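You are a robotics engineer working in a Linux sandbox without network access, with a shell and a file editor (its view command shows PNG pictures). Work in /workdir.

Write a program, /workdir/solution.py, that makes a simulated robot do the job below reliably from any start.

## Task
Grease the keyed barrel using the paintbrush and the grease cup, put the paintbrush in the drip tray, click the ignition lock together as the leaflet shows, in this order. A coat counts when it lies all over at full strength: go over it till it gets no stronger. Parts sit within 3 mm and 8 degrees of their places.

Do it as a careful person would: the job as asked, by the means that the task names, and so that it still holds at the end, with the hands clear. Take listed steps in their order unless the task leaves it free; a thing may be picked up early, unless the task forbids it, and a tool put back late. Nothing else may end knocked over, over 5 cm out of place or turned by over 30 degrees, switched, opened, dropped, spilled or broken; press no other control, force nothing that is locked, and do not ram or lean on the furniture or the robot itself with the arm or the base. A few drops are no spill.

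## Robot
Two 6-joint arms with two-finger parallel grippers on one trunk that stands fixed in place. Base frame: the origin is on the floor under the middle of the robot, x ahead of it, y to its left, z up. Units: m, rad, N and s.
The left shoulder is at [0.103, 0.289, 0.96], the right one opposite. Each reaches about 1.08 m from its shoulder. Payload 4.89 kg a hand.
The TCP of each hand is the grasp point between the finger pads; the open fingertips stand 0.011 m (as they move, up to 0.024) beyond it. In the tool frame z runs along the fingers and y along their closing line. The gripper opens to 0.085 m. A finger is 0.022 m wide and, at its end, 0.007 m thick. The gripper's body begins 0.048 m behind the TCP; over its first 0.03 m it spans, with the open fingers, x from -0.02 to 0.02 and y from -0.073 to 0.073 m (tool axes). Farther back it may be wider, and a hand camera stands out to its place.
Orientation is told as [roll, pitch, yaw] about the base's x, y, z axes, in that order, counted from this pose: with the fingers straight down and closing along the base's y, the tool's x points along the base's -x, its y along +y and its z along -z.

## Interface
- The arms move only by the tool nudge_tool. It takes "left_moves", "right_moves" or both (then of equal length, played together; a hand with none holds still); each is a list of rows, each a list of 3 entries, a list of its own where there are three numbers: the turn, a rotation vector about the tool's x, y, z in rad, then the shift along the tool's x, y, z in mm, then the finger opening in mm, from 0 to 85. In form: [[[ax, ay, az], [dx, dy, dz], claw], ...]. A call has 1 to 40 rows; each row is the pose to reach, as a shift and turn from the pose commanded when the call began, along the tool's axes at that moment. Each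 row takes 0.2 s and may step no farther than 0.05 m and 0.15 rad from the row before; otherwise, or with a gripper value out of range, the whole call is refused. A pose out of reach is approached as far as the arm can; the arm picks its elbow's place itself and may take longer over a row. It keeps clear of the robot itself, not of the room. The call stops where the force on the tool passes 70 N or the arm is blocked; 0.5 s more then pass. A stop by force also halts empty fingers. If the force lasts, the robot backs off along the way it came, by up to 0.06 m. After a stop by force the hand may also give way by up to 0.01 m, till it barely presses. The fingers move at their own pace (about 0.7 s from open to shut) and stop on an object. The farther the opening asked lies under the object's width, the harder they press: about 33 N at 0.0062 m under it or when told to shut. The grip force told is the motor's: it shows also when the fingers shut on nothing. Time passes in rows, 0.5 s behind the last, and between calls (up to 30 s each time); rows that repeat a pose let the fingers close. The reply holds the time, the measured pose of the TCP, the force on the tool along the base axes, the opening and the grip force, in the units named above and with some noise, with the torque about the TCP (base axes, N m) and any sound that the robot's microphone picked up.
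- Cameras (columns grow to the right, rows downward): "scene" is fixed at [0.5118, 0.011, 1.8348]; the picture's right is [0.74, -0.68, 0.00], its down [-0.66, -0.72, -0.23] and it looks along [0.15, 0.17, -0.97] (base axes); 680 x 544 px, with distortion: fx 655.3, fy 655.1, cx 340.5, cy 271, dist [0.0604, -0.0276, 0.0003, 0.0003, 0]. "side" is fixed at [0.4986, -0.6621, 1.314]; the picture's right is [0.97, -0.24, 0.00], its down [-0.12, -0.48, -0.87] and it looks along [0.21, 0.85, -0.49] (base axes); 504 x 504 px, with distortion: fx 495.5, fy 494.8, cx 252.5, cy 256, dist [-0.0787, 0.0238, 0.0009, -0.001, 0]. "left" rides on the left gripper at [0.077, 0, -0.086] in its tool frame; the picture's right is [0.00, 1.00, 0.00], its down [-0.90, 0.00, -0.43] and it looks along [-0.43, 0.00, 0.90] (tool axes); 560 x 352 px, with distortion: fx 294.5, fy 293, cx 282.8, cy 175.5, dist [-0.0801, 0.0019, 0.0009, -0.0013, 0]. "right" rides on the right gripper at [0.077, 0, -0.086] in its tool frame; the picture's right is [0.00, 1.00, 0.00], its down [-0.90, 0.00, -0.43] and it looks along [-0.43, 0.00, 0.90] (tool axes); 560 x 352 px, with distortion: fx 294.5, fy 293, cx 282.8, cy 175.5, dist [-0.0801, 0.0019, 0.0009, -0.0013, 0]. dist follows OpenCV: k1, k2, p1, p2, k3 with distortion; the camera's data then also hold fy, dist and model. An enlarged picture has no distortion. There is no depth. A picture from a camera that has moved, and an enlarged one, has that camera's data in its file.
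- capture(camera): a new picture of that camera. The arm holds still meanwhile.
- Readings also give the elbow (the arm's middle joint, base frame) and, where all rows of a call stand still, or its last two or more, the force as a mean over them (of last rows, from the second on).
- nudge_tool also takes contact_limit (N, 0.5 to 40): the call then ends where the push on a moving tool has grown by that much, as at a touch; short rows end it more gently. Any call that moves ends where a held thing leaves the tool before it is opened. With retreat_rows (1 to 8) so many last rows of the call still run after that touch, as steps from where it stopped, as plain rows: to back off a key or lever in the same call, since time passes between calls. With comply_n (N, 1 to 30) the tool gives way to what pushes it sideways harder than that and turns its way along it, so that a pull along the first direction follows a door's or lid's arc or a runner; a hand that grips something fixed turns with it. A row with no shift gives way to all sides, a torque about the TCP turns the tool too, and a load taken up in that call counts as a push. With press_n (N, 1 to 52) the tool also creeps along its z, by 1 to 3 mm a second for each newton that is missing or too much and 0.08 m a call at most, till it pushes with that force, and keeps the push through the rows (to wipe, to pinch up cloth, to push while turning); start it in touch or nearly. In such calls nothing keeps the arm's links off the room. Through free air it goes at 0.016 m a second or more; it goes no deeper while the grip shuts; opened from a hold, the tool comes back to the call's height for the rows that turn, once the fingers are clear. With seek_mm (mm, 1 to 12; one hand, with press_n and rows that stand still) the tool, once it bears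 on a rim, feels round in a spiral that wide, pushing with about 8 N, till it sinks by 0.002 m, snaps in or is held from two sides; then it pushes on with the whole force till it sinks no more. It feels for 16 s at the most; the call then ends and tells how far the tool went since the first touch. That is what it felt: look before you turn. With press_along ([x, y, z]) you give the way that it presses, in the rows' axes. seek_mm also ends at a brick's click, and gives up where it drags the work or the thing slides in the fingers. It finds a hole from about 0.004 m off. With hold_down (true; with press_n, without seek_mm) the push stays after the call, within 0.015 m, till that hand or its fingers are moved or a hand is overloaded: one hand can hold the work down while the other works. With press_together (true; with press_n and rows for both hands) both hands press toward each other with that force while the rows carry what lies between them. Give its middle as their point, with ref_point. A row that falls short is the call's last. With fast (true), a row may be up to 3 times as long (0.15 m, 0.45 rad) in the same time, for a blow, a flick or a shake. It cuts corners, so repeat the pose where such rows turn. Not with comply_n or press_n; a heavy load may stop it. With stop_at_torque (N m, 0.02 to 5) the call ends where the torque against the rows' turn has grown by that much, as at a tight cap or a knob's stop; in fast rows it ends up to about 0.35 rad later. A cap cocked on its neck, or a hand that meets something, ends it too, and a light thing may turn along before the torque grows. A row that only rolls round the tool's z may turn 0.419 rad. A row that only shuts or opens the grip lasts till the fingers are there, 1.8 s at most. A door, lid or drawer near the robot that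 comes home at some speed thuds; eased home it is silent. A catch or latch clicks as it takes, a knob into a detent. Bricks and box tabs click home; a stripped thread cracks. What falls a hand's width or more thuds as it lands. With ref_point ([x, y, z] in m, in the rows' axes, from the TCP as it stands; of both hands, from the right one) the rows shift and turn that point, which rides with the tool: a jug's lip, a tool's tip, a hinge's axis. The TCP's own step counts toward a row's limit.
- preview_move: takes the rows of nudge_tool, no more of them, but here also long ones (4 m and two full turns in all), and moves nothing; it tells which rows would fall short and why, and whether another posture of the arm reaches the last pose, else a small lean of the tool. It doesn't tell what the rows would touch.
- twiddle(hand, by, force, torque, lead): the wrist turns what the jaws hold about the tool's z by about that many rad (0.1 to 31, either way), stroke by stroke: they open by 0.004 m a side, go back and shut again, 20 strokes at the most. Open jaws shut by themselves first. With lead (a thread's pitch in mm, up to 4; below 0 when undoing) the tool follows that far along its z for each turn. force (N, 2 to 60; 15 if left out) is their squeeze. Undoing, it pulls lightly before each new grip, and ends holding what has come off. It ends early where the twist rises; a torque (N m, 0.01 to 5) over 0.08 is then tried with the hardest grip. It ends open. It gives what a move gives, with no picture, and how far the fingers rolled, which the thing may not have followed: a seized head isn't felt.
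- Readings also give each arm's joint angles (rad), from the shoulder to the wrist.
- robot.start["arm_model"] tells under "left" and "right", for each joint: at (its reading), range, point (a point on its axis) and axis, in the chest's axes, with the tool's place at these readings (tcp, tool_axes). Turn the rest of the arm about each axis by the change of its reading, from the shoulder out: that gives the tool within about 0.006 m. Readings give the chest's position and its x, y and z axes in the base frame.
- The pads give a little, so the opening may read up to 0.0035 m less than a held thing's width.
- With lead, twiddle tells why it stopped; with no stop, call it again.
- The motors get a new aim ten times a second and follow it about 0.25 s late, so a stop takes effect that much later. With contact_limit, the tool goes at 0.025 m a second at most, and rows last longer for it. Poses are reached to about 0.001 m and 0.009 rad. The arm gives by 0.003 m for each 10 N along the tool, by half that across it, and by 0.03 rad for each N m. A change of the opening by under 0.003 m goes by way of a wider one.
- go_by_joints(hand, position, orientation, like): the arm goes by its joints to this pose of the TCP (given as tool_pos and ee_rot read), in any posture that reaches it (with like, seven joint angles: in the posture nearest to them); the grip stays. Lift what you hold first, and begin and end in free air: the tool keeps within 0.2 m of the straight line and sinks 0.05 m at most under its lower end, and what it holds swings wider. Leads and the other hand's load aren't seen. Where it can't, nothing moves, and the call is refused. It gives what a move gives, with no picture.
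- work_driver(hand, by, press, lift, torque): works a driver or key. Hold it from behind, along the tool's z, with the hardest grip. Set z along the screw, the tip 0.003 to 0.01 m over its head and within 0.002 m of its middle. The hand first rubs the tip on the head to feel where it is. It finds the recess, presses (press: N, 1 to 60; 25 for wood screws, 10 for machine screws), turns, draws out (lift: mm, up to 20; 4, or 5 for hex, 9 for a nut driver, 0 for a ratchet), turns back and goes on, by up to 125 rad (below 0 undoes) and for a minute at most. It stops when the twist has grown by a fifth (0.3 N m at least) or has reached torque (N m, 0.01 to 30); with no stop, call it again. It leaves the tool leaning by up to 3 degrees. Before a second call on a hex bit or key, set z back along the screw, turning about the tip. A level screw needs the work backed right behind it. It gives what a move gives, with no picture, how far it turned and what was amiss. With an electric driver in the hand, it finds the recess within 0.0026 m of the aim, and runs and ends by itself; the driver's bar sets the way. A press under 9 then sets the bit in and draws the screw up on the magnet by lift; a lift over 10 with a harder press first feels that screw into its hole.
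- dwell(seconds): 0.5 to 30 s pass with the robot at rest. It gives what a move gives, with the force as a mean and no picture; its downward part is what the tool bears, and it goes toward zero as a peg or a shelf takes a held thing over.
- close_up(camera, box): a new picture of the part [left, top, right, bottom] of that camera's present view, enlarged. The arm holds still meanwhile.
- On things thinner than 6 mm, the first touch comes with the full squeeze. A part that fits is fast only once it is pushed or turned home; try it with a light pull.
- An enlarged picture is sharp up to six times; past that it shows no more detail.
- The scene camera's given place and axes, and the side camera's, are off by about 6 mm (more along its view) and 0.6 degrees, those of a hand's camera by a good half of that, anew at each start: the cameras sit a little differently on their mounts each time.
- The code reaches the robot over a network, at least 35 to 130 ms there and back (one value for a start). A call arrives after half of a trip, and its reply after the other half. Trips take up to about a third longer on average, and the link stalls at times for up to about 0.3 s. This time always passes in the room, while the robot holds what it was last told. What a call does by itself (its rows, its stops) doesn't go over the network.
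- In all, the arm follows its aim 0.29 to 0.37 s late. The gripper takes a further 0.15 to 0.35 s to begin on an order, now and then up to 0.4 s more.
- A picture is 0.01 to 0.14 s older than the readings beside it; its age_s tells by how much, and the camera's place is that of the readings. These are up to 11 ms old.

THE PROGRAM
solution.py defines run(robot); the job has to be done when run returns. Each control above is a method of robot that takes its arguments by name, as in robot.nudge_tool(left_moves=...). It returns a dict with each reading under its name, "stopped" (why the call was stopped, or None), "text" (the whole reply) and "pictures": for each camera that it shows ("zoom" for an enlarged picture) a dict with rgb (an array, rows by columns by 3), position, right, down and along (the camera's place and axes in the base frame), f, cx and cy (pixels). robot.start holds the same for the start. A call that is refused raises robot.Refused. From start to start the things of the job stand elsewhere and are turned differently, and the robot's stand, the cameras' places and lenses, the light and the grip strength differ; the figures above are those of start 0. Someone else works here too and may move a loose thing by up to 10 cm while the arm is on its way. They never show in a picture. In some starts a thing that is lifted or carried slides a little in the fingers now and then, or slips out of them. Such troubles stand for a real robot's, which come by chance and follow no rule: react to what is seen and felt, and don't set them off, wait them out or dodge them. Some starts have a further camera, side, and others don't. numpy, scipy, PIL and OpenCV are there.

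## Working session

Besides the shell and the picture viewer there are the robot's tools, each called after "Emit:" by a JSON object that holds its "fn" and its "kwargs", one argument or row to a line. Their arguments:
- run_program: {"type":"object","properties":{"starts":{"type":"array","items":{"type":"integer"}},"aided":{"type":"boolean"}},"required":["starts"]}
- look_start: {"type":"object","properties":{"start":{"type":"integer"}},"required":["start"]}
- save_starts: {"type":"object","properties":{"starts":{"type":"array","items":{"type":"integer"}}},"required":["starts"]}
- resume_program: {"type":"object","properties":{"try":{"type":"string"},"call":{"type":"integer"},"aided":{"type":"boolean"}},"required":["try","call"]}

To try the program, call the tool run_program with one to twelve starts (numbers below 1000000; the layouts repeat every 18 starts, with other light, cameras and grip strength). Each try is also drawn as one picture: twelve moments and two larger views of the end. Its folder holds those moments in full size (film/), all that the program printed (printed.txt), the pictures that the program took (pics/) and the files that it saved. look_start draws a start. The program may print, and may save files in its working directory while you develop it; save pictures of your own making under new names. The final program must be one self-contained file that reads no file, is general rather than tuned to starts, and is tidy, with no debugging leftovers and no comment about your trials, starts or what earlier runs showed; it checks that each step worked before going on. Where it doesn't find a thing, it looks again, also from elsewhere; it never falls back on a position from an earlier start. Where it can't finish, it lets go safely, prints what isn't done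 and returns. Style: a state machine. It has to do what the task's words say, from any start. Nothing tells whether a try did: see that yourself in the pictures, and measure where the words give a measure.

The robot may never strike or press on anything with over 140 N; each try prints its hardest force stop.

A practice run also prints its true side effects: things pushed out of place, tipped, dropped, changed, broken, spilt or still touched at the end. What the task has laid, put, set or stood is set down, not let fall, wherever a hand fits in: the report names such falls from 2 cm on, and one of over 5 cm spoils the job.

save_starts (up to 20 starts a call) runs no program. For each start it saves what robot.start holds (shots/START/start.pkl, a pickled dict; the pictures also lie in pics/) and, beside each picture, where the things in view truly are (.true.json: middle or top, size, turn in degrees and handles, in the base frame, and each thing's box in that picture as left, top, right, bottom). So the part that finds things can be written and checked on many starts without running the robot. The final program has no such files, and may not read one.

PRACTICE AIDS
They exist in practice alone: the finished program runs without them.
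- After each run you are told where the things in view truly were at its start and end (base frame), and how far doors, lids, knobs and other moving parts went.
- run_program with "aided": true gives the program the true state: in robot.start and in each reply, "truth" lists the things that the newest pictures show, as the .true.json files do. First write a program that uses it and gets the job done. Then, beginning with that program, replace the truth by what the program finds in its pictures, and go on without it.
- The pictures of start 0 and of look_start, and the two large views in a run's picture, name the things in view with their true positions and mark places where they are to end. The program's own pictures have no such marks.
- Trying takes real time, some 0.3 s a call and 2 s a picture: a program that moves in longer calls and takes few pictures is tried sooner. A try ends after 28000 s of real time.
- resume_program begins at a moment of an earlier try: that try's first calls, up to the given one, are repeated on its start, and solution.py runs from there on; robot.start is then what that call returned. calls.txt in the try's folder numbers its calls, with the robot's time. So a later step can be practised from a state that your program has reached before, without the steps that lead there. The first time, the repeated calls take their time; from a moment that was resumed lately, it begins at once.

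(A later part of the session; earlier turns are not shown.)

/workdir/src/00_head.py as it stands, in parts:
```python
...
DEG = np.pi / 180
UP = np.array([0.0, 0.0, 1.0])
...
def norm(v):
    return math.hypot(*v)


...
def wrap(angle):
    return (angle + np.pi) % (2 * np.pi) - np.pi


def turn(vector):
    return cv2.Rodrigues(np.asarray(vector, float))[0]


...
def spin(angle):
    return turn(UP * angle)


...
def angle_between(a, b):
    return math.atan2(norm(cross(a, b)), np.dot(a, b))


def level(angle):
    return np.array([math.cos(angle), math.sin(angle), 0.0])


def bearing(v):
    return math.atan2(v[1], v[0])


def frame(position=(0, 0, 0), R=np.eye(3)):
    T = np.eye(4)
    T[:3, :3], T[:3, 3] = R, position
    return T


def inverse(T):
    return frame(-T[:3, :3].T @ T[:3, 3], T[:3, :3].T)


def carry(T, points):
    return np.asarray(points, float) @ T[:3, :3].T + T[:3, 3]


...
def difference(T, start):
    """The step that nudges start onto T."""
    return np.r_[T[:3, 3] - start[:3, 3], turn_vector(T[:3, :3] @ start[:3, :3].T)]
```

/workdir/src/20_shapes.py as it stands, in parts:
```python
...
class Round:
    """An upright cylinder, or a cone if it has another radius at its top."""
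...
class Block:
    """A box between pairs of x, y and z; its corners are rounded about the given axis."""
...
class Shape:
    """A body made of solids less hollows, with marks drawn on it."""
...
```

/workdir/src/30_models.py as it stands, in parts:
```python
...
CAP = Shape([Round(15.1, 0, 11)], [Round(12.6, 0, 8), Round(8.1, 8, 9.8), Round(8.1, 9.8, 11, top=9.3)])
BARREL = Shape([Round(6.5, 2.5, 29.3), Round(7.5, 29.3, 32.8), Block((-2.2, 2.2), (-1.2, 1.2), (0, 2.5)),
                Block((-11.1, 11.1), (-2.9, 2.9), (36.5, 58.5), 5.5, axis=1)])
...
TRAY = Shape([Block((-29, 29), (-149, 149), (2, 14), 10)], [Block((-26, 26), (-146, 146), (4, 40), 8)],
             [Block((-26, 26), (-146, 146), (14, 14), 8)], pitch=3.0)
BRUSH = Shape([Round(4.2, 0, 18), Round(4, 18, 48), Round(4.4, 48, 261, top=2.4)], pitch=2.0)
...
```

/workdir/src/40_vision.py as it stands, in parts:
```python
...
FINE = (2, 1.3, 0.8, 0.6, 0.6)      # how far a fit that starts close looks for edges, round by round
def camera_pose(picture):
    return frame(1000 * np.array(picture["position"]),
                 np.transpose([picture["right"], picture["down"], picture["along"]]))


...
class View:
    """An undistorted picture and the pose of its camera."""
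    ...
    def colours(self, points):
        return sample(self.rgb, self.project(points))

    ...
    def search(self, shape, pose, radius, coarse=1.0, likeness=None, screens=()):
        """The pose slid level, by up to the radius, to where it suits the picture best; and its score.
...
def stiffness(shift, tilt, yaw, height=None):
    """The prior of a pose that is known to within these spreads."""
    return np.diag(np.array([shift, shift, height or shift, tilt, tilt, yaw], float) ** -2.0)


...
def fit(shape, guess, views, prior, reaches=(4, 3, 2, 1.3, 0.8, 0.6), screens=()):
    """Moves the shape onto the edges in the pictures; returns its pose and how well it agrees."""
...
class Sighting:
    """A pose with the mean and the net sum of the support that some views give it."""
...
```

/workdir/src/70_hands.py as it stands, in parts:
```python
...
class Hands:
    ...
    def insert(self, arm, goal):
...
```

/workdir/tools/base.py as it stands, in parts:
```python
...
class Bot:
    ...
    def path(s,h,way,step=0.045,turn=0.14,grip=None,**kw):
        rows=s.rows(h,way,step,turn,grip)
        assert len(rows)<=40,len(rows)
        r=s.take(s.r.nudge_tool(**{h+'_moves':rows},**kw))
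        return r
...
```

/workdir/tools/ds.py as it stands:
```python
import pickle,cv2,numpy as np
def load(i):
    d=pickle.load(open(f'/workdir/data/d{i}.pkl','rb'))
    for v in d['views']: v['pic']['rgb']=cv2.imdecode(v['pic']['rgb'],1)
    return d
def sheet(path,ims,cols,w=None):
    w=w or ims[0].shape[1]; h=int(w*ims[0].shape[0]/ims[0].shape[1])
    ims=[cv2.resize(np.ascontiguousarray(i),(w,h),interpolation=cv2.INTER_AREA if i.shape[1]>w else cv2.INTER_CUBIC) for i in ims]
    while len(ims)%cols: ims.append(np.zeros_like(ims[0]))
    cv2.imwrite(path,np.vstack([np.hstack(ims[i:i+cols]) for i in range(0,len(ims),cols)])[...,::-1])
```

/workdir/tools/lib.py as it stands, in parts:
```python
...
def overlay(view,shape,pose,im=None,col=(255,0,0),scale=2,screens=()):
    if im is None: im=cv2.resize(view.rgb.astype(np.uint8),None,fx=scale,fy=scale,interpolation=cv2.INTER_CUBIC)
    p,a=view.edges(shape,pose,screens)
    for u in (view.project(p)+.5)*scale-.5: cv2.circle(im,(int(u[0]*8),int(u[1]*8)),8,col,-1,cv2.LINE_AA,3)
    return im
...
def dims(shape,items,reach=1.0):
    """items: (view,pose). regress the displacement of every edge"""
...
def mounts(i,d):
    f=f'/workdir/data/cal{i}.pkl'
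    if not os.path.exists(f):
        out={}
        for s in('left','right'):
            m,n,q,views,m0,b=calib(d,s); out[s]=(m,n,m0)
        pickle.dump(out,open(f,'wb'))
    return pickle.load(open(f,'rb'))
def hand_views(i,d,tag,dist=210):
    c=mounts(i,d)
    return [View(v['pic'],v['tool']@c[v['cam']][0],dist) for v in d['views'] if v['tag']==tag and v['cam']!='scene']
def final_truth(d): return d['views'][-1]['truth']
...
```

```bash
cd /workdir; mkdir -p data/r24; for s in 16 4 15; do mkdir -p data/r24/s$s; cp runs/024_start$s/pics/*zoom* data/r24/s$s/; done; ls runs/024_start16/pics | sed -n 40,136p | tr '\n' ' '; cat runs/024_start16/pics/004_zoom.json; echo; python3 - <<'E'
import sys; sys.path.insert(0,'tools')
from ds import *
d=load(5)
print(d.keys()); 
from collections import Counter
print(Counter((v['tag'],v['cam']) for v in d['views']))
print(d['views'][-1]['truth'])
h=pickle.load(open('data/hand.pkl','rb')); print(type(h), len(h))
h=pickle.load(open('data/side16.pkl','rb')); print(type(h), len(h))
E
```

```text
035_zoom.png 037_zoom.json 037_zoom.png 040_zoom.json 040_zoom.png 042_zoom.json 042_zoom.png 045_zoom.json 045_zoom.png 047_zoom.json 047_zoom.png 050_zoom.json 050_zoom.png 052_zoom.json 052_zoom.png 055_zoom.json 055_zoom.png 057_zoom.json 057_zoom.png 060_zoom.json 060_zoom.png 062_zoom.json 062_zoom.png 065_zoom.json 065_zoom.png 067_zoom.json 067_zoom.png 070_zoom.json 070_zoom.png 072_zoom.json 072_zoom.png 076_zoom.json 076_zoom.png 088_zoom.json 088_zoom.png 097_zoom.json 097_zoom.png 098_zoom.json 098_zoom.png 099_zoom.json 099_zoom.png 102_zoom.json 102_zoom.png 103_zoom.json 103_zoom.png 104_zoom.json 104_zoom.png 108_zoom.json 108_zoom.png 120_zoom.json 120_zoom.png 126_zoom.json 126_zoom.png 127_zoom.json 127_zoom.png 134_zoom.json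 134_zoom.png 136_zoom.json 136_zoom.png 140_zoom.json 140_zoom.png 141_zoom.json 141_zoom.png 142_zoom.json 142_zoom.png 143_zoom.json 143_zoom.png 144_zoom.json 144_zoom.png 145_zoom.json 145_zoom.png 148_zoom.json 148_zoom.png 150_zoom.json 150_zoom.png 152_zoom.json 152_zoom.png 171_zoom.json 171_zoom.png 173_zoom.json 173_zoom.png 182_zoom.json 182_zoom.png 183_zoom.json 183_zoom.png 184_zoom.json 184_zoom.png 185_zoom.json 185_zoom.png 186_zoom.json 186_zoom.png 187_zoom.json 187_zoom.png 189_zoom.json 189_zoom.png 192_zoom.json 192_zoom.png {"position": [0.3255, -0.1384, 1.8849], "right": [-0.003, -1.0, 0.0], "down": [-0.9739, 0.0029, -0.2269], "along": [0.2269, -0.0007, -0.9739], "f": 463.5, "cx": 340.6, "cy": 271.7, "age_s": 0.048}
dict_keys(['start', 'views', 'scene'])
Counter({('tile', 'scene'): 6, ('nest', 'right'): 3, ('nest', 'left'): 3, ('keyed barrel', 'left'): 2, ('ignition housing', 'left'): 2, ('detent ring', 'left'): 2, ('contact rotor', 'left'): 2, ('face cap', 'left'): 2, ('switch base', 'left'): 2, ('nest', 'scene'): 1, ('brush', 'right'): 1, ('tray', 'right'): 1, ('cup', 'right'): 1})
{'paintbrush': {'name': 'paintbrush', 'centre': [0.641, -0.094, 0.765], 'size': [0.261, 0.011, 0.008], 'yaw': 90.0, 'tilt': 0, 'foot_top_z': [0.761, 0.769]}, 'keyed barrel': {'name': 'keyed barrel', 'centre': [0.756, -0.008, 0.764], 'size': [0.015, 0.024, 0.059], 'yaw': -9.0, 'tilt': 96, 'foot_top_z': [0.754, 0.775]}, 'grease cup': {'name': 'grease cup', 'centre': [0.724, -0.212, 0.766], 'size': [0.089, 0.089, 0.052], 'yaw': -95.0, 'tilt': 0, 'foot_top_z': [0.74, 0.792]}, 'drip tray': {'name': 'drip tray', 'centre': [0.865, -0.105, 0.747], 'size': [0.3, 0.06, 0.014], 'yaw': -91.0, 'tilt': 0, 'foot_top_z': [0.74, 0.754]}, 'switch base': {'name': 'switch base', 'centre':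 [0.733, 0.107, 0.76], 'size': [0.032, 0.047, 0.024], 'yaw': 58.0, 'tilt': 0, 'foot_top_z': [0.748, 0.772]}, 'contact rotor': {'name': 'contact rotor', 'centre': [0.792, -0.097, 0.751], 'size': [0.022, 0.022, 0.018], 'yaw': -1.0, 'tilt': 90, 'foot_top_z': [0.738, 0.763]}, 'detent ring': {'name': 'detent ring', 'centre': [0.596, 0.084, 0.744], 'size': [0.028, 0.028, 0.008], 'yaw': -12.0, 'tilt': 0, 'foot_top_z': [0.74, 0.748]}, 'ignition housing': {'name': 'ignition housing', 'centre': [0.619, 0.267, 0.761], 'size': [0.064, 0.039, 0.042], 'yaw': -175.0, 'tilt': 0, 'foot_top_z': [0.74, 0.782]}, 'face cap': {'name': 'face cap', 'centre': [0.884, 0.164, 0.745], 'size': [0.03, 0.03, 0.011], 'yaw': 9.0, 'tilt': 0, 'foot_top_z': [0.74, 0.751]}, 'ignition lock leaflet': {'name': 'ignition lock leaflet', 'centre': [1.047, 0.023, 0.873], 'size': [0.42, 0.193, 0.265], 'yaw': -84.0, 'tilt': 0, 'foot_top_z': [0.74, 1.005]}, 'black lever': {'name': 'black lever', 'centre': [0.866, 0.301, 0.759], 'size': [0.058, 0.028, 0.002], 'yaw': -90.0, 'tilt': 0, 'foot_top_z': [0.758, 0.76]}, 'red lever': {'name': 'red lever', 'centre': [0.928, 0.301, 0.759], 'size': [0.058, 0.028, 0.002], 'yaw': -90.0, 'tilt': 0, 'foot_top_z': [0.758, 0.76]}, 'blue lever': {'name': 'blue lever', 'centre': [0.99, 0.301, 0.759], 'size': [0.058, 0.028, 0.002], 'yaw': -90.0, 'tilt': 0, 'foot_top_z': [0.758, 0.76]}, 'white lever': {'name': 'white lever', 'centre': [0.866, 0.377, 0.759], 'size': [0.058, 0.028, 0.002], 'yaw': -90.0, 'tilt': 0, 'foot_top_z': [0.758, 0.76]}, 'lever key': {'name': 'lever key', 'centre': [1.036, 0.293, 0.784], 'size': [0.009, 0.026, 0.073], 'yaw': -90.0, 'tilt': 0, 'foot_top_z': [0.748, 0.821]}, 'green lever': {'name': 'green lever', 'centre': [0.928, 0.377, 0.759], 'size': [0.058, 0.028, 0.002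], 'yaw': -90.0, 'tilt': 0, 'foot_top_z': [0.758, 0.76]}, 'spacer plate': {'name': 'spacer plate', 'centre': [0.988, 0.377, 0.759], 'size': [0.058, 0.024, 0.002], 'yaw': -90.0, 'tilt': 0, 'foot_top_z': [0.758, 0.76]}, 'blue work t-shirt': {'name': 'blue work t-shirt', 'centre': [0.915, -0.487, 0.748], 'corners': [[1.151, -0.474, 0.747], [0.776, -0.321, 0.758], [0.69, -0.595, 0.751], [0.995, -0.644, 0.741]], 'top_z': 0.771}}
<class 'list'> 14
<class 'list'> 12
```

```bash
cd /workdir; python3 - <<'E'
import cv2,numpy as np
ims=[]
for f in ['data/r24/s16/098_zoom.png','data/r24/s16/103_zoom.png','data/r24/s16/099_zoom.png','data/r24/s16/104_zoom.png']:
    im=cv2.imread(f); print(im.shape); ims.append(cv2.resize(im,None,fx=1.4,fy=1.4,interpolation=cv2.INTER_CUBIC))
cv2.imwrite('tmp/a.png',np.vstack([np.hstack(ims[:2]),np.hstack(ims[2:])]))
E
```

```text
(350, 560, 3)
(350, 560, 3)
(350, 560, 3)
(350, 560, 3)
```

View /workdir/tmp/a.png

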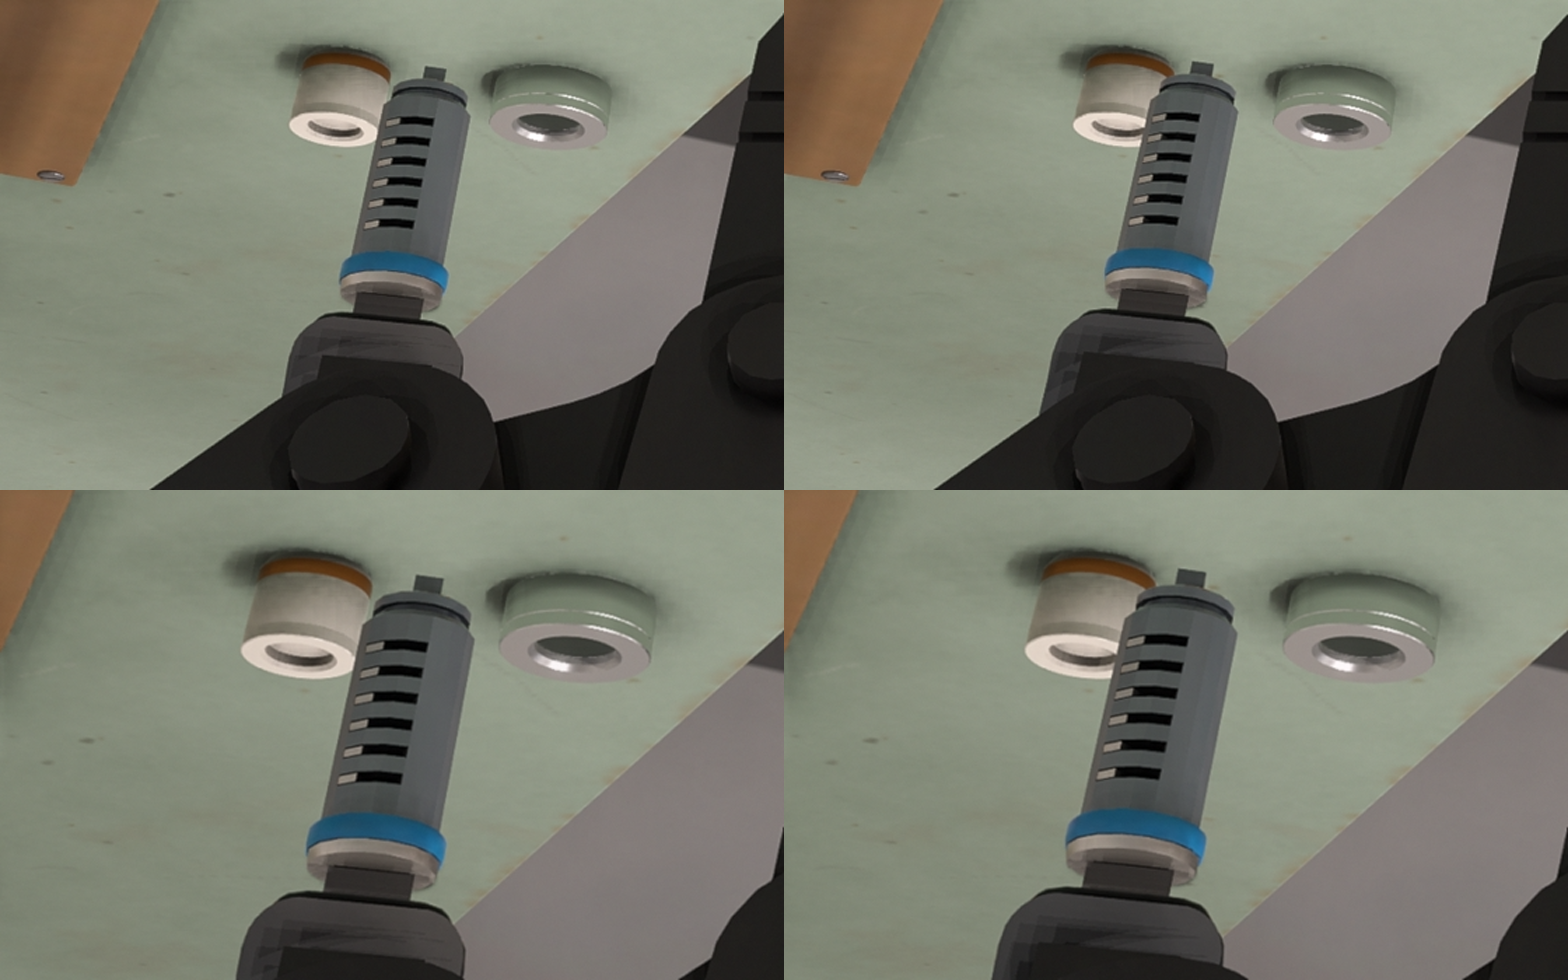

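```bash
cd /workdir; export OMP_NUM_THREADS=1; cat > tmp/t20.py <<'E'
import sys; sys.path.insert(0,'tools')
from lib import *
import json
def pic(f):
    j=json.load(open(f+'.json')); j['rgb']=cv2.imread(f+'.png')[...,::-1]; return j
nest=np.array([765.95,-17.1,739.6])
B=Shape([Round(6.5, 5, 29.3), Round(6, 2.5, 3.6), Round(7.5, 29.3, 32.8), Block((-2.2, 2.2), (-1.2, 1.2), (0, 2.5)),
                Block((-11.1, 11.1), (-2.9, 2.9), (36.5, 58.5), 5.5, axis=1)],[],[Round(7.5,31.3,31.3)],pitch=.8)
out=[]
for f,p,y in (('099',[-111.4,-55,82.1],-170),('104',[-109.6,-55.1,82.2],12)):
    j=pic(f'data/r24/s16/{f}_zoom'); v=View(j,camera_pose(j),150)
    g=frame(nest+p,spin(y*DEG))
    g=v.search(B,g,8)[0]
    pose,q=fit(B,g,[v],stiffness(3,.02,.02))
    print(pose[:3,3]-nest,q,norm(v.eye-pose[:3,3]),carry(inverse(pose),v.eye))
    im=overlay(v,B,pose,scale=3); out.append(im[100:1050,450:1200])
    b=bearing(carry(inverse(pose),v.eye))
    for R in (6.5,):
        a,z=np.meshgrid(b+np.linspace(-1.3,1.3,400),np.linspace(0,38,950))
        u=v.colours(carry(pose,np.dstack([R*np.cos(a),R*np.sin(a),z]))).astype(np.uint8).copy()
        for k in range(0,38,1): cv2.line(u,(0,k*25),(8 if k%5 else 25,k*25),(255,255,0)); 
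        for k in range(-180,181,10):
            x=int((wrap(k*DEG-b)+1.3)/2.6*400)
            cv2.line(u,(x,0),(x,10 if k%90 else 30),(255,0,0))
        out.append(u)
cv2.imwrite('tmp/a.png',np.hstack(out[:2]+out[3:])[...,::-1])
E
python3 tmp/t20.py
```

```text
[-112.43  -52.05   81.67] 0.5315965699726637 303.36712731953344 [ -7.7  279.97 116.58]
[-109.38  -54.35   82.22] 0.5076213035051601 300.6153801035156 [  -5.25 -277.65  115.12]
```

View /workdir/tmp/a.png

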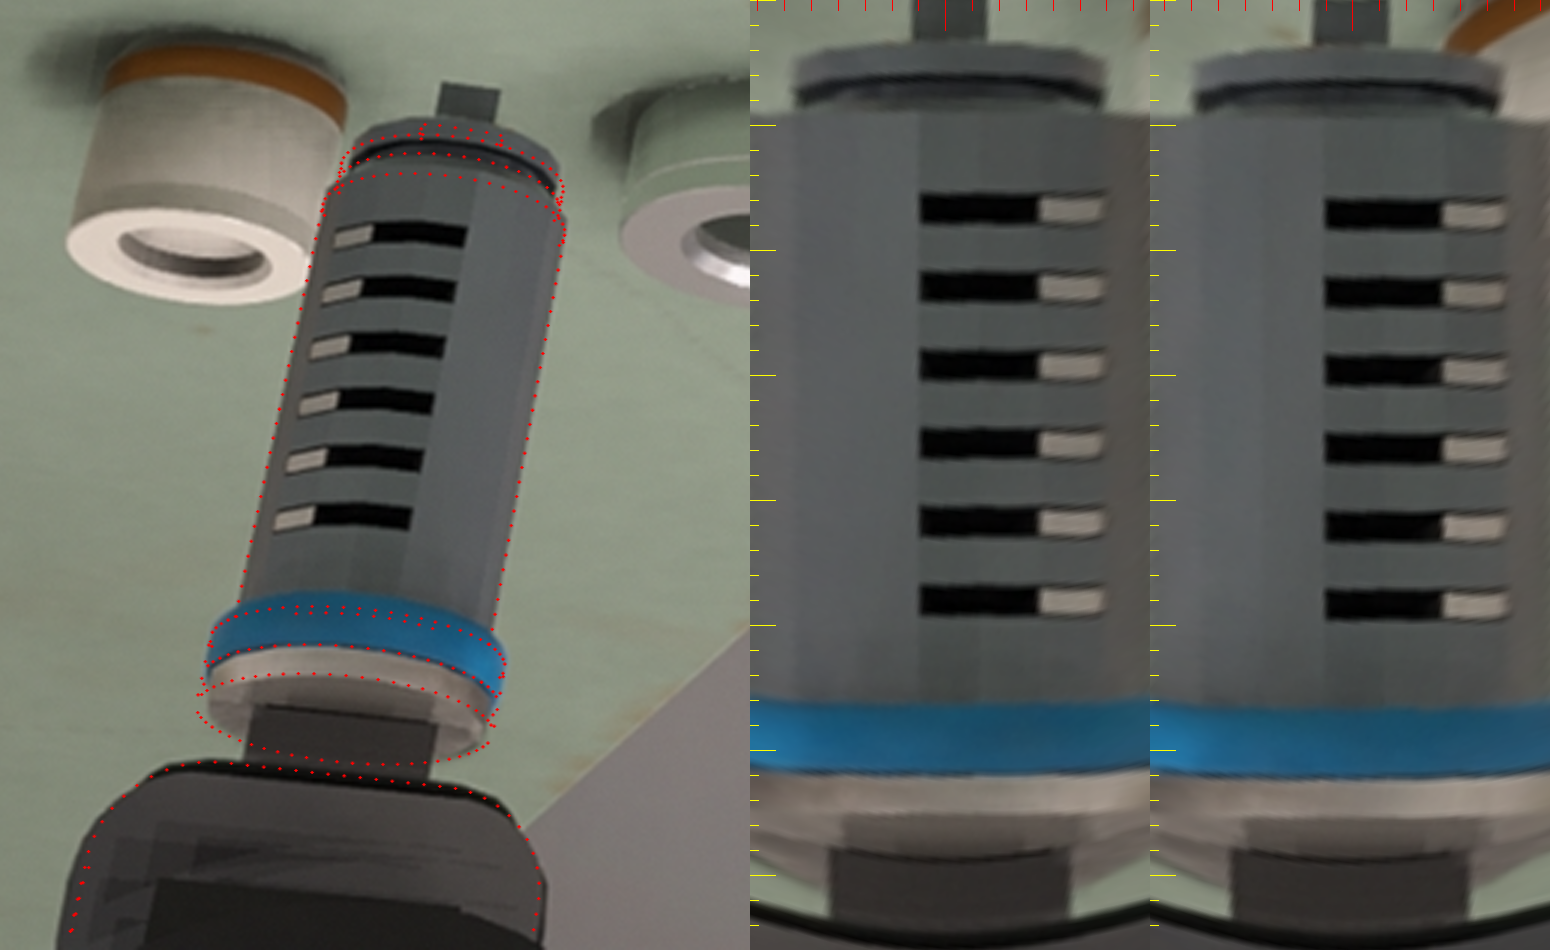

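```bash
cd /workdir; export OMP_NUM_THREADS=1; cat > tmp/t21.py <<'E'
import sys; sys.path.insert(0,'tools')
from lib import *
out=[]
for i in (5,11):
    d=load(i); c=pickle.load(open(f'data/close{i}.pkl','rb'))
    if i==5: print(type(c), c.keys() if isinstance(c,dict) else c)
    pose=c['keyed barrel']; pose=pose[0] if isinstance(pose,tuple) else pose
    vs=hand_views(i,d,'keyed barrel'); print(carry(pose,BARREL.middle),final_truth(d)['keyed barrel'])
    for v in vs:
        e=carry(inverse(pose),v.eye); b=bearing(e); print(e)
        s,z=np.meshgrid(np.linspace(-14,14,392),np.linspace(-5,63,952))
        u=v.colours(carry(pose,s[...,None]*level(b+np.pi/2)+z[...,None]*UP)).astype(np.uint8).copy()
        for k in range(-5,63,1): cv2.line(u,(0,(k+5)*14),(8 if k%5 else 25 if k else 392,(k+5)*14),(255,255,0)); 
        out.append(u)
cv2.imwrite('tmp/a.png',np.hstack(out)[...,::-1])
E
python3 tmp/t21.py
```

```text
<class 'list'> [array([[ -0.85,  -0.52,  -0.01, 727.03],
       [  0.52,  -0.85,  -0.01, 110.99],
       [ -0.  ,  -0.01,   1.  , 748.23],
       [  0.  ,   0.  ,   0.  ,   1.  ]]), array([[  1.  ,   0.01,  -0.02, 791.91],
       [ -0.02,  -0.  ,  -1.  , -87.64],
       [ -0.01,   1.  ,  -0.  , 750.44],
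       [  0.  ,   0.  ,   0.  ,   1.  ]]), array([[  1.  ,   0.  ,   0.02, 595.8 ],
       [ -0.  ,   1.  ,  -0.  ,  84.03],
       [ -0.02,   0.  ,   1.  , 740.64],
       [  0.  ,   0.  ,   0.  ,   1.  ]]), array([[ -0.08,  -1.  ,  -0.  , 618.7 ],
       [  1.  ,  -0.08,  -0.  , 267.19],
       [  0.  ,  -0.  ,   1.  , 739.41],
       [  0.  ,   0.  ,   0.  ,   1.  ]]), array([[  1.  ,   0.  ,  -0.01, 883.49],
       [ -0.  ,   1.  ,   0.  , 163.92],
       [  0.01,  -0.  ,   1.  , 740.35],
       [  0.  ,   0.  ,   0.  ,   1.  ]]), array([[  0.16,   0.07,   0.98, 727.12],
       [  0.99,  -0.02,  -0.16,  -2.87],
       [  0.01,   1.  ,  -0.07, 766.21],
       [  0.  ,   0.  ,   0.  ,   1.  ]])]Traceback (most recent call last):
  File "/workdir/tmp/t21.py", line 7, in <module>
    pose=c['keyed barrel']; pose=pose[0] if isinstance(pose,tuple) else pose
         ~^^^^^^^^^^^^^^^^
TypeError: list indices must be integers or slices, not str
```

View /workdir/tmp/a.png

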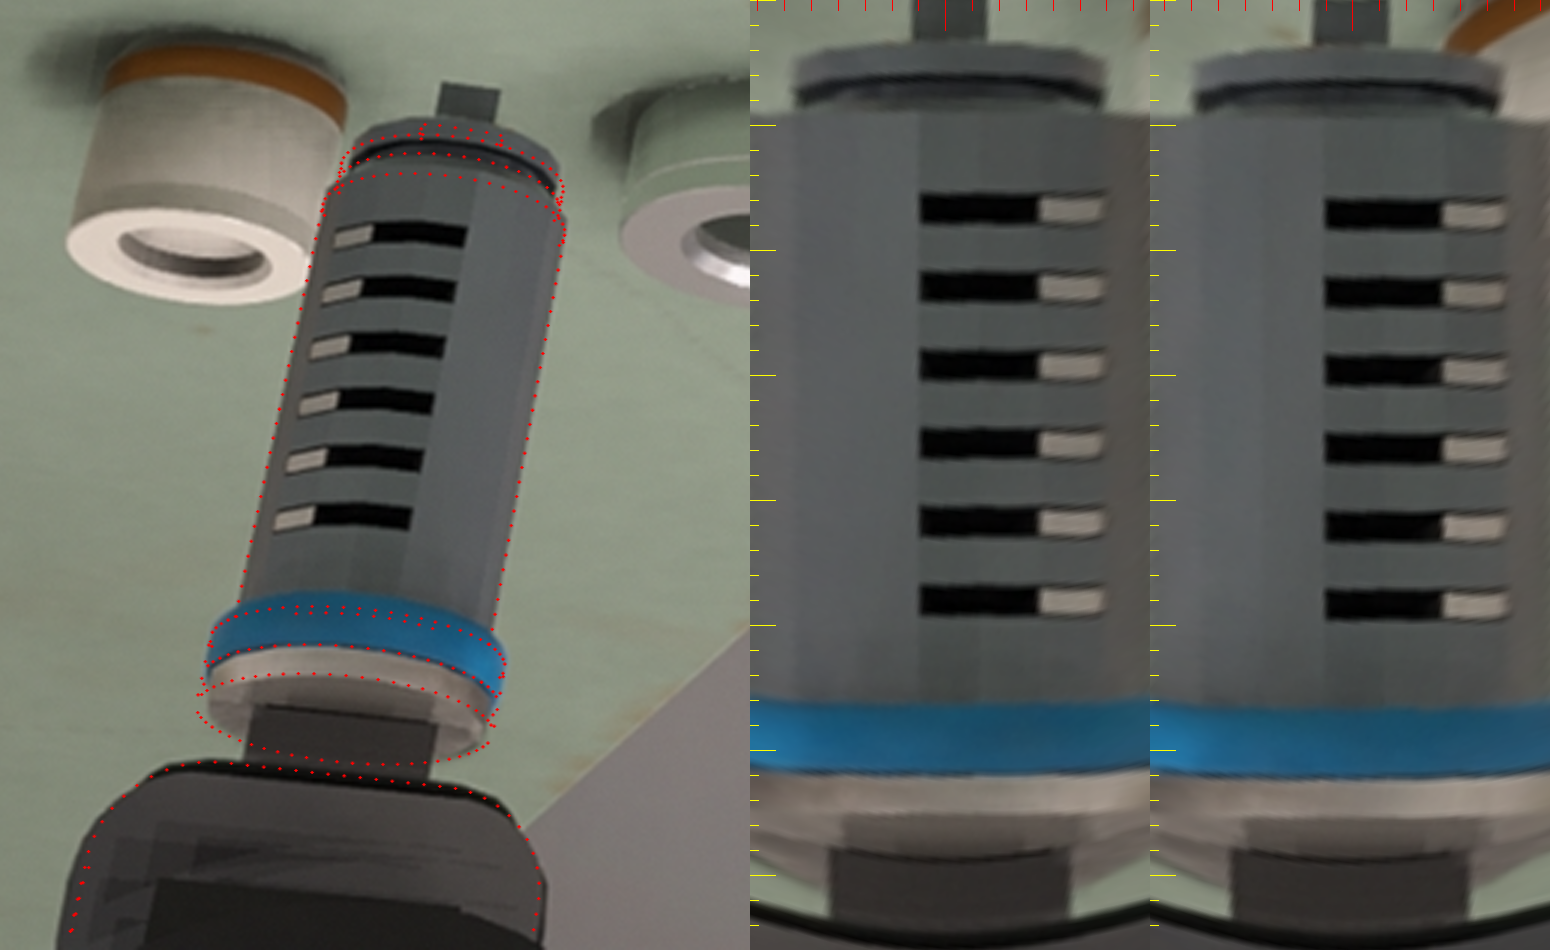

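```bash
cd /workdir; export OMP_NUM_THREADS=1; sed -i "s/    if i==5: print.*//; s/pose=c\['keyed barrel'\]; .*/pose=c[5]/" tmp/t21.py; python3 tmp/t21.py
```

```text
[755.92  -7.55 764.18] {'name': 'keyed barrel', 'centre': [0.756, -0.008, 0.764], 'size': [0.015, 0.024, 0.059], 'yaw': -9.0, 'tilt': 96, 'foot_top_z': [0.754, 0.775]}
[ 91.28 192.4  -12.1 ]
[-26.77 189.21 -72.82]
[833.93  57.61 756.12] {'name': 'keyed barrel', 'centre': [0.834, 0.059, 0.757], 'size': [0.015, 0.024, 0.059], 'yaw': 161.0, 'tilt': 88, 'foot_top_z': [0.749, 0.765]}
[ 76.99 191.88 -12.67]
[-47.8  189.5  -48.79]
```

View /workdir/tmp/a.png

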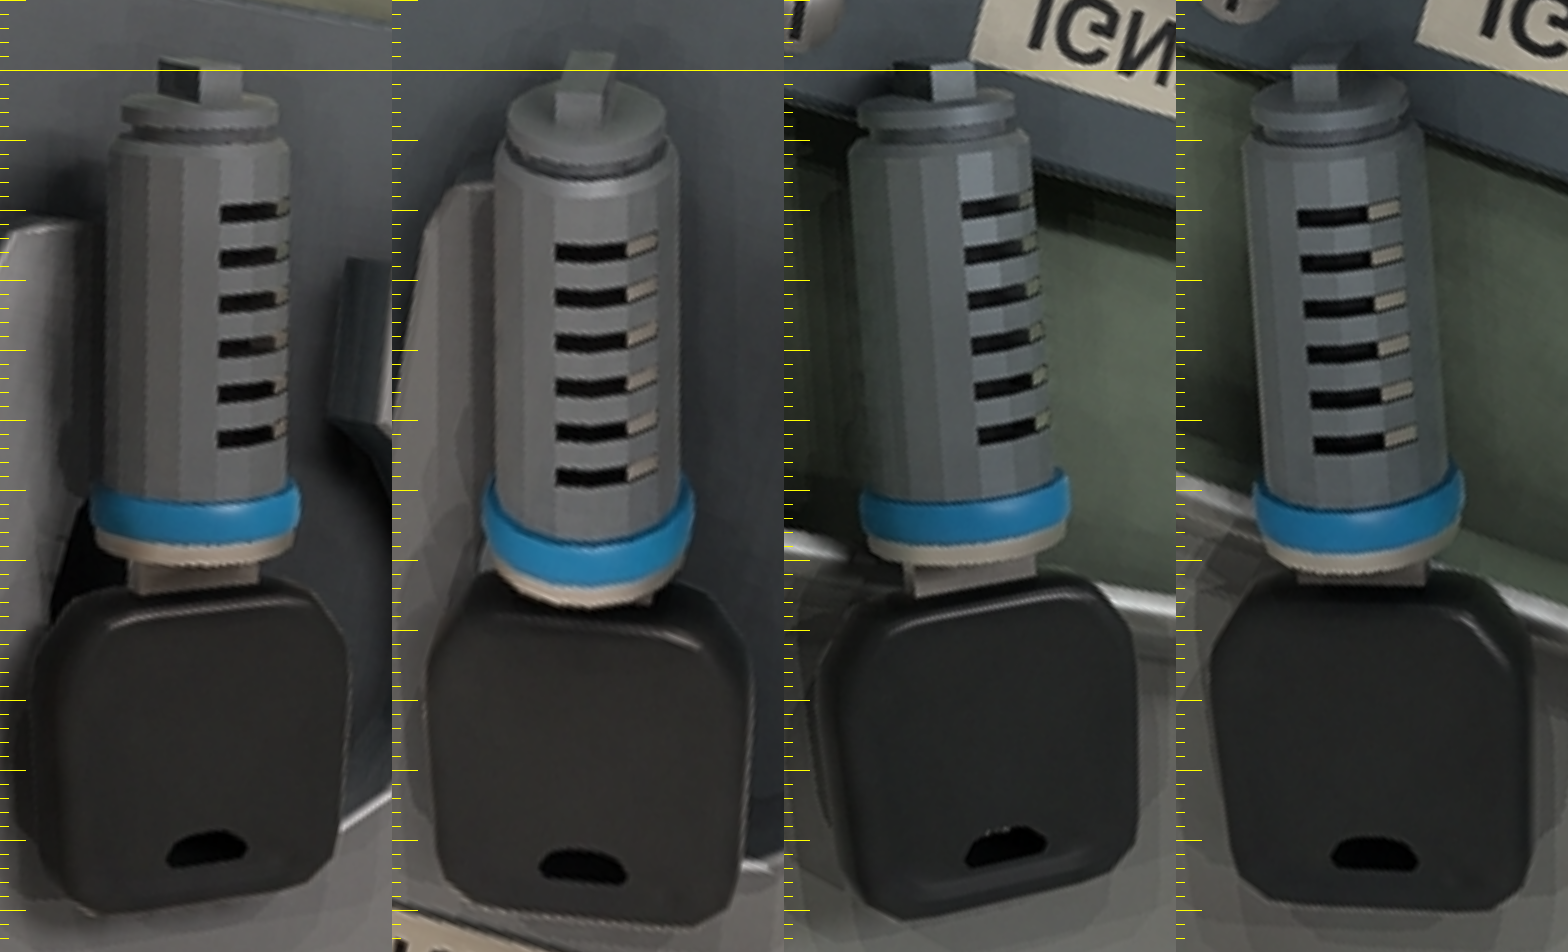

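```bash
cd /workdir; export OMP_NUM_THREADS=1; cat > tmp/t22.py <<'E'
import sys; sys.path.insert(0,'tools')
from lib import *
import json
def pic(f):
    j=json.load(open(f+'.json')); j['rgb']=cv2.imread(f+'.png')[...,::-1]; return j
B=Shape([Block((-1.6, 1.6), (-2.8, 2.8), (0, 2.5)), Round(5.6, 2.5, 3.7), Round(4.6,3.7,5), Round(6.5, 5, 29.5), Round(7.5, 29.5, 32.4),Round(7.1,32.4,34),
         Block((-4.5,4.5),(-1,1),(34,37)), Block((-11.1, 11.1), (-2.9, 2.9), (37, 59), 5.5, axis=1)])
items=[];lying=[]
for i in range(18):
    d=load(i); pose=pickle.load(open(f'data/close{i}.pkl','rb'))[5]
    vs=hand_views(i,d,'keyed barrel')
    p,q=fit(B,pose,vs,stiffness(4,.25,.25),FINE)
    t=1000*np.array(final_truth(d)['keyed barrel']['centre'])
    print(i,f'{Sighting(BARREL,pose,vs).score:.2f} {Sighting(B,p,vs).score:.2f}',carry(pose,BARREL.middle)-t,carry(p,B.middle)-t)
    (lying if i in(5,11) else items).extend((v,p) for v in vs)
nest=np.array([765.95,-17.1,739.6]); out=[]
for f,p,y in (('099',[-111.4,-55,82.1],-170),('104',[-109.6,-55.1,82.2],12),('098',[-111.4,-55,82.1],-170),('103',[-109.6,-55.1,82.2],12)):
    j=pic(f'data/r24/s16/{f}_zoom'); v=View(j,camera_pose(j),300)
    g=frame(nest+p,spin(y*DEG))
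    g=v.search(B,g,8)[0]
    pose,q=fit(B,g,[v],stiffness(3,.02,.02)); print(q,Sighting(B,pose,[v]).score)
    lying.append((v,pose)); out.append(overlay(v,B,pose,scale=3)[100:1050,450:1200])
dims(B,lying*3); print(); dims(B,items)
cv2.imwrite('tmp/a.png',np.hstack(out[:2])[...,::-1])
E
python3 tmp/t22.py
```

```text
0 0.65 0.65 [-0.61 -0.19  0.39] [-0.59 -0.21  0.22]
1 0.66 0.66 [-0.14  0.62 -0.64] [-0.14  0.5  -1.01]
2 0.65 0.66 [-0.37  0.12 -0.16] [-0.48  0.01 -0.32]
3 0.60 0.62 [ 0.24 -0.12 -1.41] [ 0.21 -0.15 -1.54]
4 0.60 0.62 [-0.27  0.03 -0.71] [-0.35  0.12 -1.03]
5 0.50 0.53 [-0.08  0.45  0.18] [0.03 0.46 0.24]
6 0.63 0.63 [0.32 0.37 0.6 ] [0.25 0.34 0.61]
7 0.60 0.60 [ 0.36 -0.31 -0.11] [ 0.42 -0.42 -0.55]
8 0.63 0.63 [ 0.34 -0.38 -0.26] [ 0.39 -0.31 -0.67]
9 0.65 0.66 [-0.27 -0.3  -0.82] [-0.36 -0.11 -1.03]
10 0.64 0.64 [-0.34 -0.25 -0.37] [-0.34 -0.29 -0.62]
11 0.43 0.44 [-0.07 -1.39 -0.88] [ 0.13 -0.79 -1.31]
12 0.65 0.65 [ 0.55 -0.21 -0.14] [ 0.47 -0.08 -0.63]
13 0.67 0.66 [ 0.09 -0.11  0.08] [ 0.09 -0.09 -0.19]
14 0.66 0.66 [ 0.03 -0.45 -0.54] [ 0.01 -0.45 -0.87]
15 0.58 0.57 [0.16 0.33 0.03] [ 0.06  0.32 -0.39]
16 0.67 0.66 [ 0.06  0.05 -0.99] [ 0.02  0.01 -1.07]
17 0.58 0.59 [ 0.52 -0.14  0.01] [ 0.47 -0.14 -0.08]
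0.6351947141857898 0.590893632144026
0.6447628951744312 0.5506273565732666
0.5580426175312247 0.5058091322554676
0.5485037318522539 0.48549798456478177
S0 x=-1.6 z=0.0                      n=    96 w=0.49 dx dz=[-0.02 -0.29] inl=0.99
S0 y=-2.8 z=0.0                      n=    36 w=0.60 dy dz=[-0.95 -0.13] inl=0.98
S0 x=-1.6 z=2.5                      n=    36 w=0.48 dx dz=[0.43 0.27] inl=0.69
S0 y=2.8 z=0.0                       n=    36 w=0.57 dy dz=[ 0.22 -0.54] inl=0.88
S0 x=1.6 z=0.0                       n=    96 w=0.58 dx dz=[-0.01 -0.31] inl=0.95
S0 x=1.6 z=2.5                       n=    60 w=0.56 dx dz=[ 0.08 -0.14] inl=0.63
S1 r5.6 z2.5 at(0.0, 0.0)            n=   441 w=0.51 dr dz=[-0.09 -0.02] inl=0.74
S1 r5.6 z3.7 at(0.0, 0.0)            n=   315 w=0.67 dr dz=[0.  0.1] inl=0.86
S1 flank r5.6                        n=    48 w=0.57 dr=[-0.14] inl=0.99
S2 r4.6 z3.7 at(0.0, 0.0)            n=   198 w=0.61 dr dz=[0.11 0.06] inl=0.74
S2 r4.6 z5 at(0.0, 0.0)              n=   117 w=0.59 dr dz=[ 0.29 -0.09] inl=0.66
S3 r6.5 z5 at(0.0, 0.0)              n=   441 w=0.56 dr dz=[-0.26 -0.05] inl=0.63
S3 r6.5 z29.5 at(0.0, 0.0)           n=   252 w=0.63 dr dz=[ 0.39 -0.08] inl=0.84
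S3 flank r6.5                        n=   888 w=0.55 dr=[-0.06] inl=0.93
S4 r7.5 z29.5 at(0.0, 0.0)           n=   483 w=0.60 dr dz=[-0.3   0.02] inl=0.85
S4 r7.5 z32.4 at(0.0, 0.0)           n=   441 w=0.67 dr dz=[-0.07 -0.05] inl=0.82
S4 flank r7.5                        n=    96 w=0.64 dr=[-0.14] inl=0.81
S5 r7.1 z32.4 at(0.0, 0.0)           n=   366 w=0.70 dr dz=[ 0.25 -0.06] inl=0.81
S5 r7.1 z34 at(0.0, 0.0)             n=   495 w=0.61 dr dz=[ 0.11 -0.17] inl=0.73
S5 flank r7.1                        n=    48 w=0.60 dr=[-0.07] inl=0.65
S6 y=-1.0 z=34.0                     n=    36 w=0.55 dy dz=[-0.08 -0.25] inl=0.89
S6 y=1.0 z=34.0                      n=    36 w=0.55 dy dz=[ 0.07 -0.23] inl=0.79
S6 y=1.0 z=37.0                      n=    72 w=0.83 dy dz=[-0.35  0.08] inl=0.72
S7 x=-11.1 y=-2.9                    n=   108 w=0.50 dx dy=[-0.23  1.  ] inl=0.71
S7 y=-2.9 z=37.0                     n=    72 w=0.72 dy dz=[-0.11  0.2 ] inl=1.00
S7 y=-2.9 z=59.0                     n=    30 w=0.47 dy dz=[0.23 0.32] inl=0.65
S7 x=-11.1 y=2.9                     n=   156 w=0.48 dx dy=[-0.27 -0.38] inl=0.72
S7 y=2.9 z=37.0                      n=   162 w=0.78 dy dz=[-0.46  0.04] inl=0.50
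S7 y=2.9 z=59.0                      n=   144 w=0.65 dy dz=[-0.08 -0.08] inl=0.75
S7 x=11.1 y=-2.9                     n=    81 w=0.52 dx dy=[0.3  0.42] inl=0.88
S7 x=11.1 y=2.9                      n=   123 w=0.46 dx dy=[ 0.06 -0.39] inl=0.60

S1 r5.6 z2.5 at(0.0, 0.0)            n=   281 w=0.43 dr dz=[0.16 0.13] inl=0.66
S3 r6.5 z5 at(0.0, 0.0)              n=   550 w=0.42 dr dz=[-0.05 -0.15] inl=0.70
S3 flank r6.5                        n=   892 w=0.45 dr=[-0.04] inl=0.80
S4 r7.5 z29.5 at(0.0, 0.0)           n=   581 w=0.59 dr dz=[-0.01  0.54] inl=0.73
S4 r7.5 z32.4 at(0.0, 0.0)           n=   660 w=0.61 dr dz=[-0.16 -0.05] inl=0.68
S4 flank r7.5                        n=    95 w=0.53 dr=[0.05] inl=0.83
S5 r7.1 z32.4 at(0.0, 0.0)           n=   508 w=0.63 dr dz=[-0.06 -0.51] inl=0.79
S5 r7.1 z34 at(0.0, 0.0)             n=   546 w=0.58 dr dz=[-0.16 -0.39] inl=0.78
S5 flank r7.1                        n=    41 w=0.55 dr=[-0.18] inl=0.74
S6 y=1.0 z=34.0                      n=    38 w=0.53 dy dz=[ 0.12 -0.03] inl=0.83
S7 x=-11.1 y=-2.9                    n=   147 w=0.74 dx dy=[ 0.16 -0.09] inl=0.86
S7 y=-2.9 z=37.0                     n=    72 w=0.56 dy dz=[0.08 0.08] inl=0.82
S7 y=-2.9 z=59.0                     n=   288 w=0.74 dy dz=[-0.19 -0.54] inl=0.88
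S7 x=-11.1 y=2.9                     n=   208 w=0.70 dx dy=[0.08 0.06] inl=0.59
S7 y=2.9 z=37.0                      n=   216 w=0.62 dy dz=[0.13 0.44] inl=0.87
S7 y=2.9 z=59.0                      n=   288 w=0.64 dy dz=[ 0.07 -0.09] inl=0.82
S7 x=11.1 y=-2.9                     n=   175 w=0.64 dx dy=[-0.2  -0.14] inl=0.69
S7 x=11.1 y=2.9                      n=   240 w=0.68 dx dy=[ 0.13 -0.04] inl=0.64
```

View /workdir/tmp/a.png

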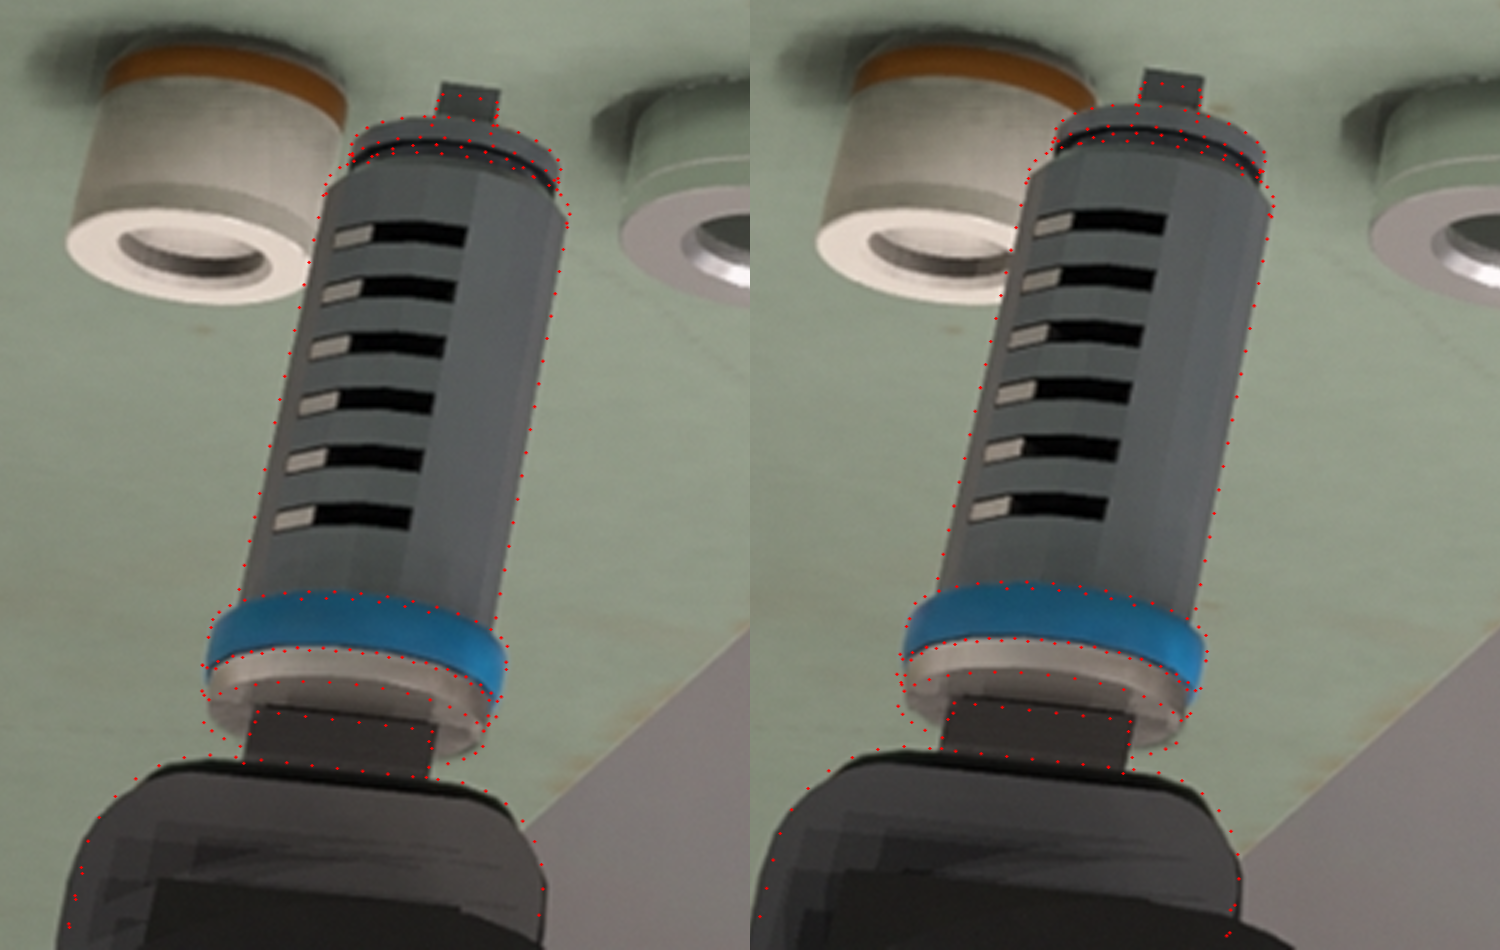

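```bash
cd /workdir; export OMP_NUM_THREADS=1; python3 - <<'E'
import re
s=open('src/30_models.py').read()
a=s.index('BARREL = Shape('); b=s.index('CUP = ')
s=s[:a]+'''BARREL = Shape([Block((-1.6, 1.6), (-3.5, 3.5), (0, 2.5)), Round(5.6, 2.5, 3.8), Round(4.7, 3.8, 5), Round(6.5, 5, 29.6),
                Round(7.4, 29.6, 32.3), Round(7.1, 32.3, 33.7), Block((-4.5, 4.5), (-1, 1), (33.7, 37)),
                Block((-11.1, 11.1), (-2.9, 2.9), (37, 58.8), 5.5, axis=1)])
'''+s[b:]
open('src/30_models.py','w').write(s)
E
cat > tmp/t23.py <<'E'
import sys; sys.path.insert(0,'tools')
from lib import *
Z=[];items=[];tr=[];br=[]
for i in range(0,18):
    d=load(i); c=mounts(i,d)
    for s in ('left','right'):
        m,n,m0=c[s]; Z.append(n[2,3]-740)
        vs=[View(v['pic'],v['tool']@m,215) for v in d['views'] if v['cam']==s and v['tag']=='nest']
        if i==0: print([ (round(angle_between(v['tool'][:3,2],-UP)/DEG),round(bearing(v['tool'][:3,0])/DEG)) for v in d['views'] if v['cam']==s and v['tag']=='nest'])
        items+=[(v,n) for v in vs]
    t=final_truth(d)['drip tray']; g=frame(1000*np.array(t['centre'])-7*UP,spin((t['yaw']+90)*DEG))
    vs=hand_views(i,d,'tray',300); p,q=fit(TRAY,g,vs,stiffness(3,.001,.02,.1)); tr.append((vs[0],p))
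    t=final_truth(d)['paintbrush']; g2=frame(1000*np.array(t['centre'])+[0,130.5,0],turn([90*DEG,0,0]))
    vs=hand_views(i,d,'brush',300); p2,q2=fit(BRUSH,g2,vs,stiffness(3,.001,.02,.1)); br.append((vs[0],g2))
    print(i,difference(p,g)[:3],round(q,2),difference(p2,g2)[:3],round(q2,2))
print(np.array(Z),np.mean(Z),np.std(Z))
dims(TRAY,tr,2.0); dims(BRUSH,br,3.0)
sheet('tmp/a.png',[overlay(v,TRAY,p) for v,p in tr[:2]]+[overlay(v,BRUSH,p) for v,p in br[:2]],2,900)
E
python3 tmp/t23.py
```

```text
[(1, 100), (28, 166), (0, -130)]
[(0, 142), (28, -155), (0, -88)]
0 [ 0.25  0.56 -0.01] 0.19 [0.68 0.29 0.  ] 0.53
1 [-0.35 -0.25  0.01] 0.32 [ 1.71 -0.77  0.  ] 0.56Traceback (most recent call last):
  File "/workdir/tmp/t23.py", line 11, in <module>
    t=final_truth(d)['drip tray']; g=frame(1000*np.array(t['centre'])-7*UP,spin((t['yaw']+90)*DEG))
                                                         ~^^^^^^^^^^
KeyError: 'centre'
```

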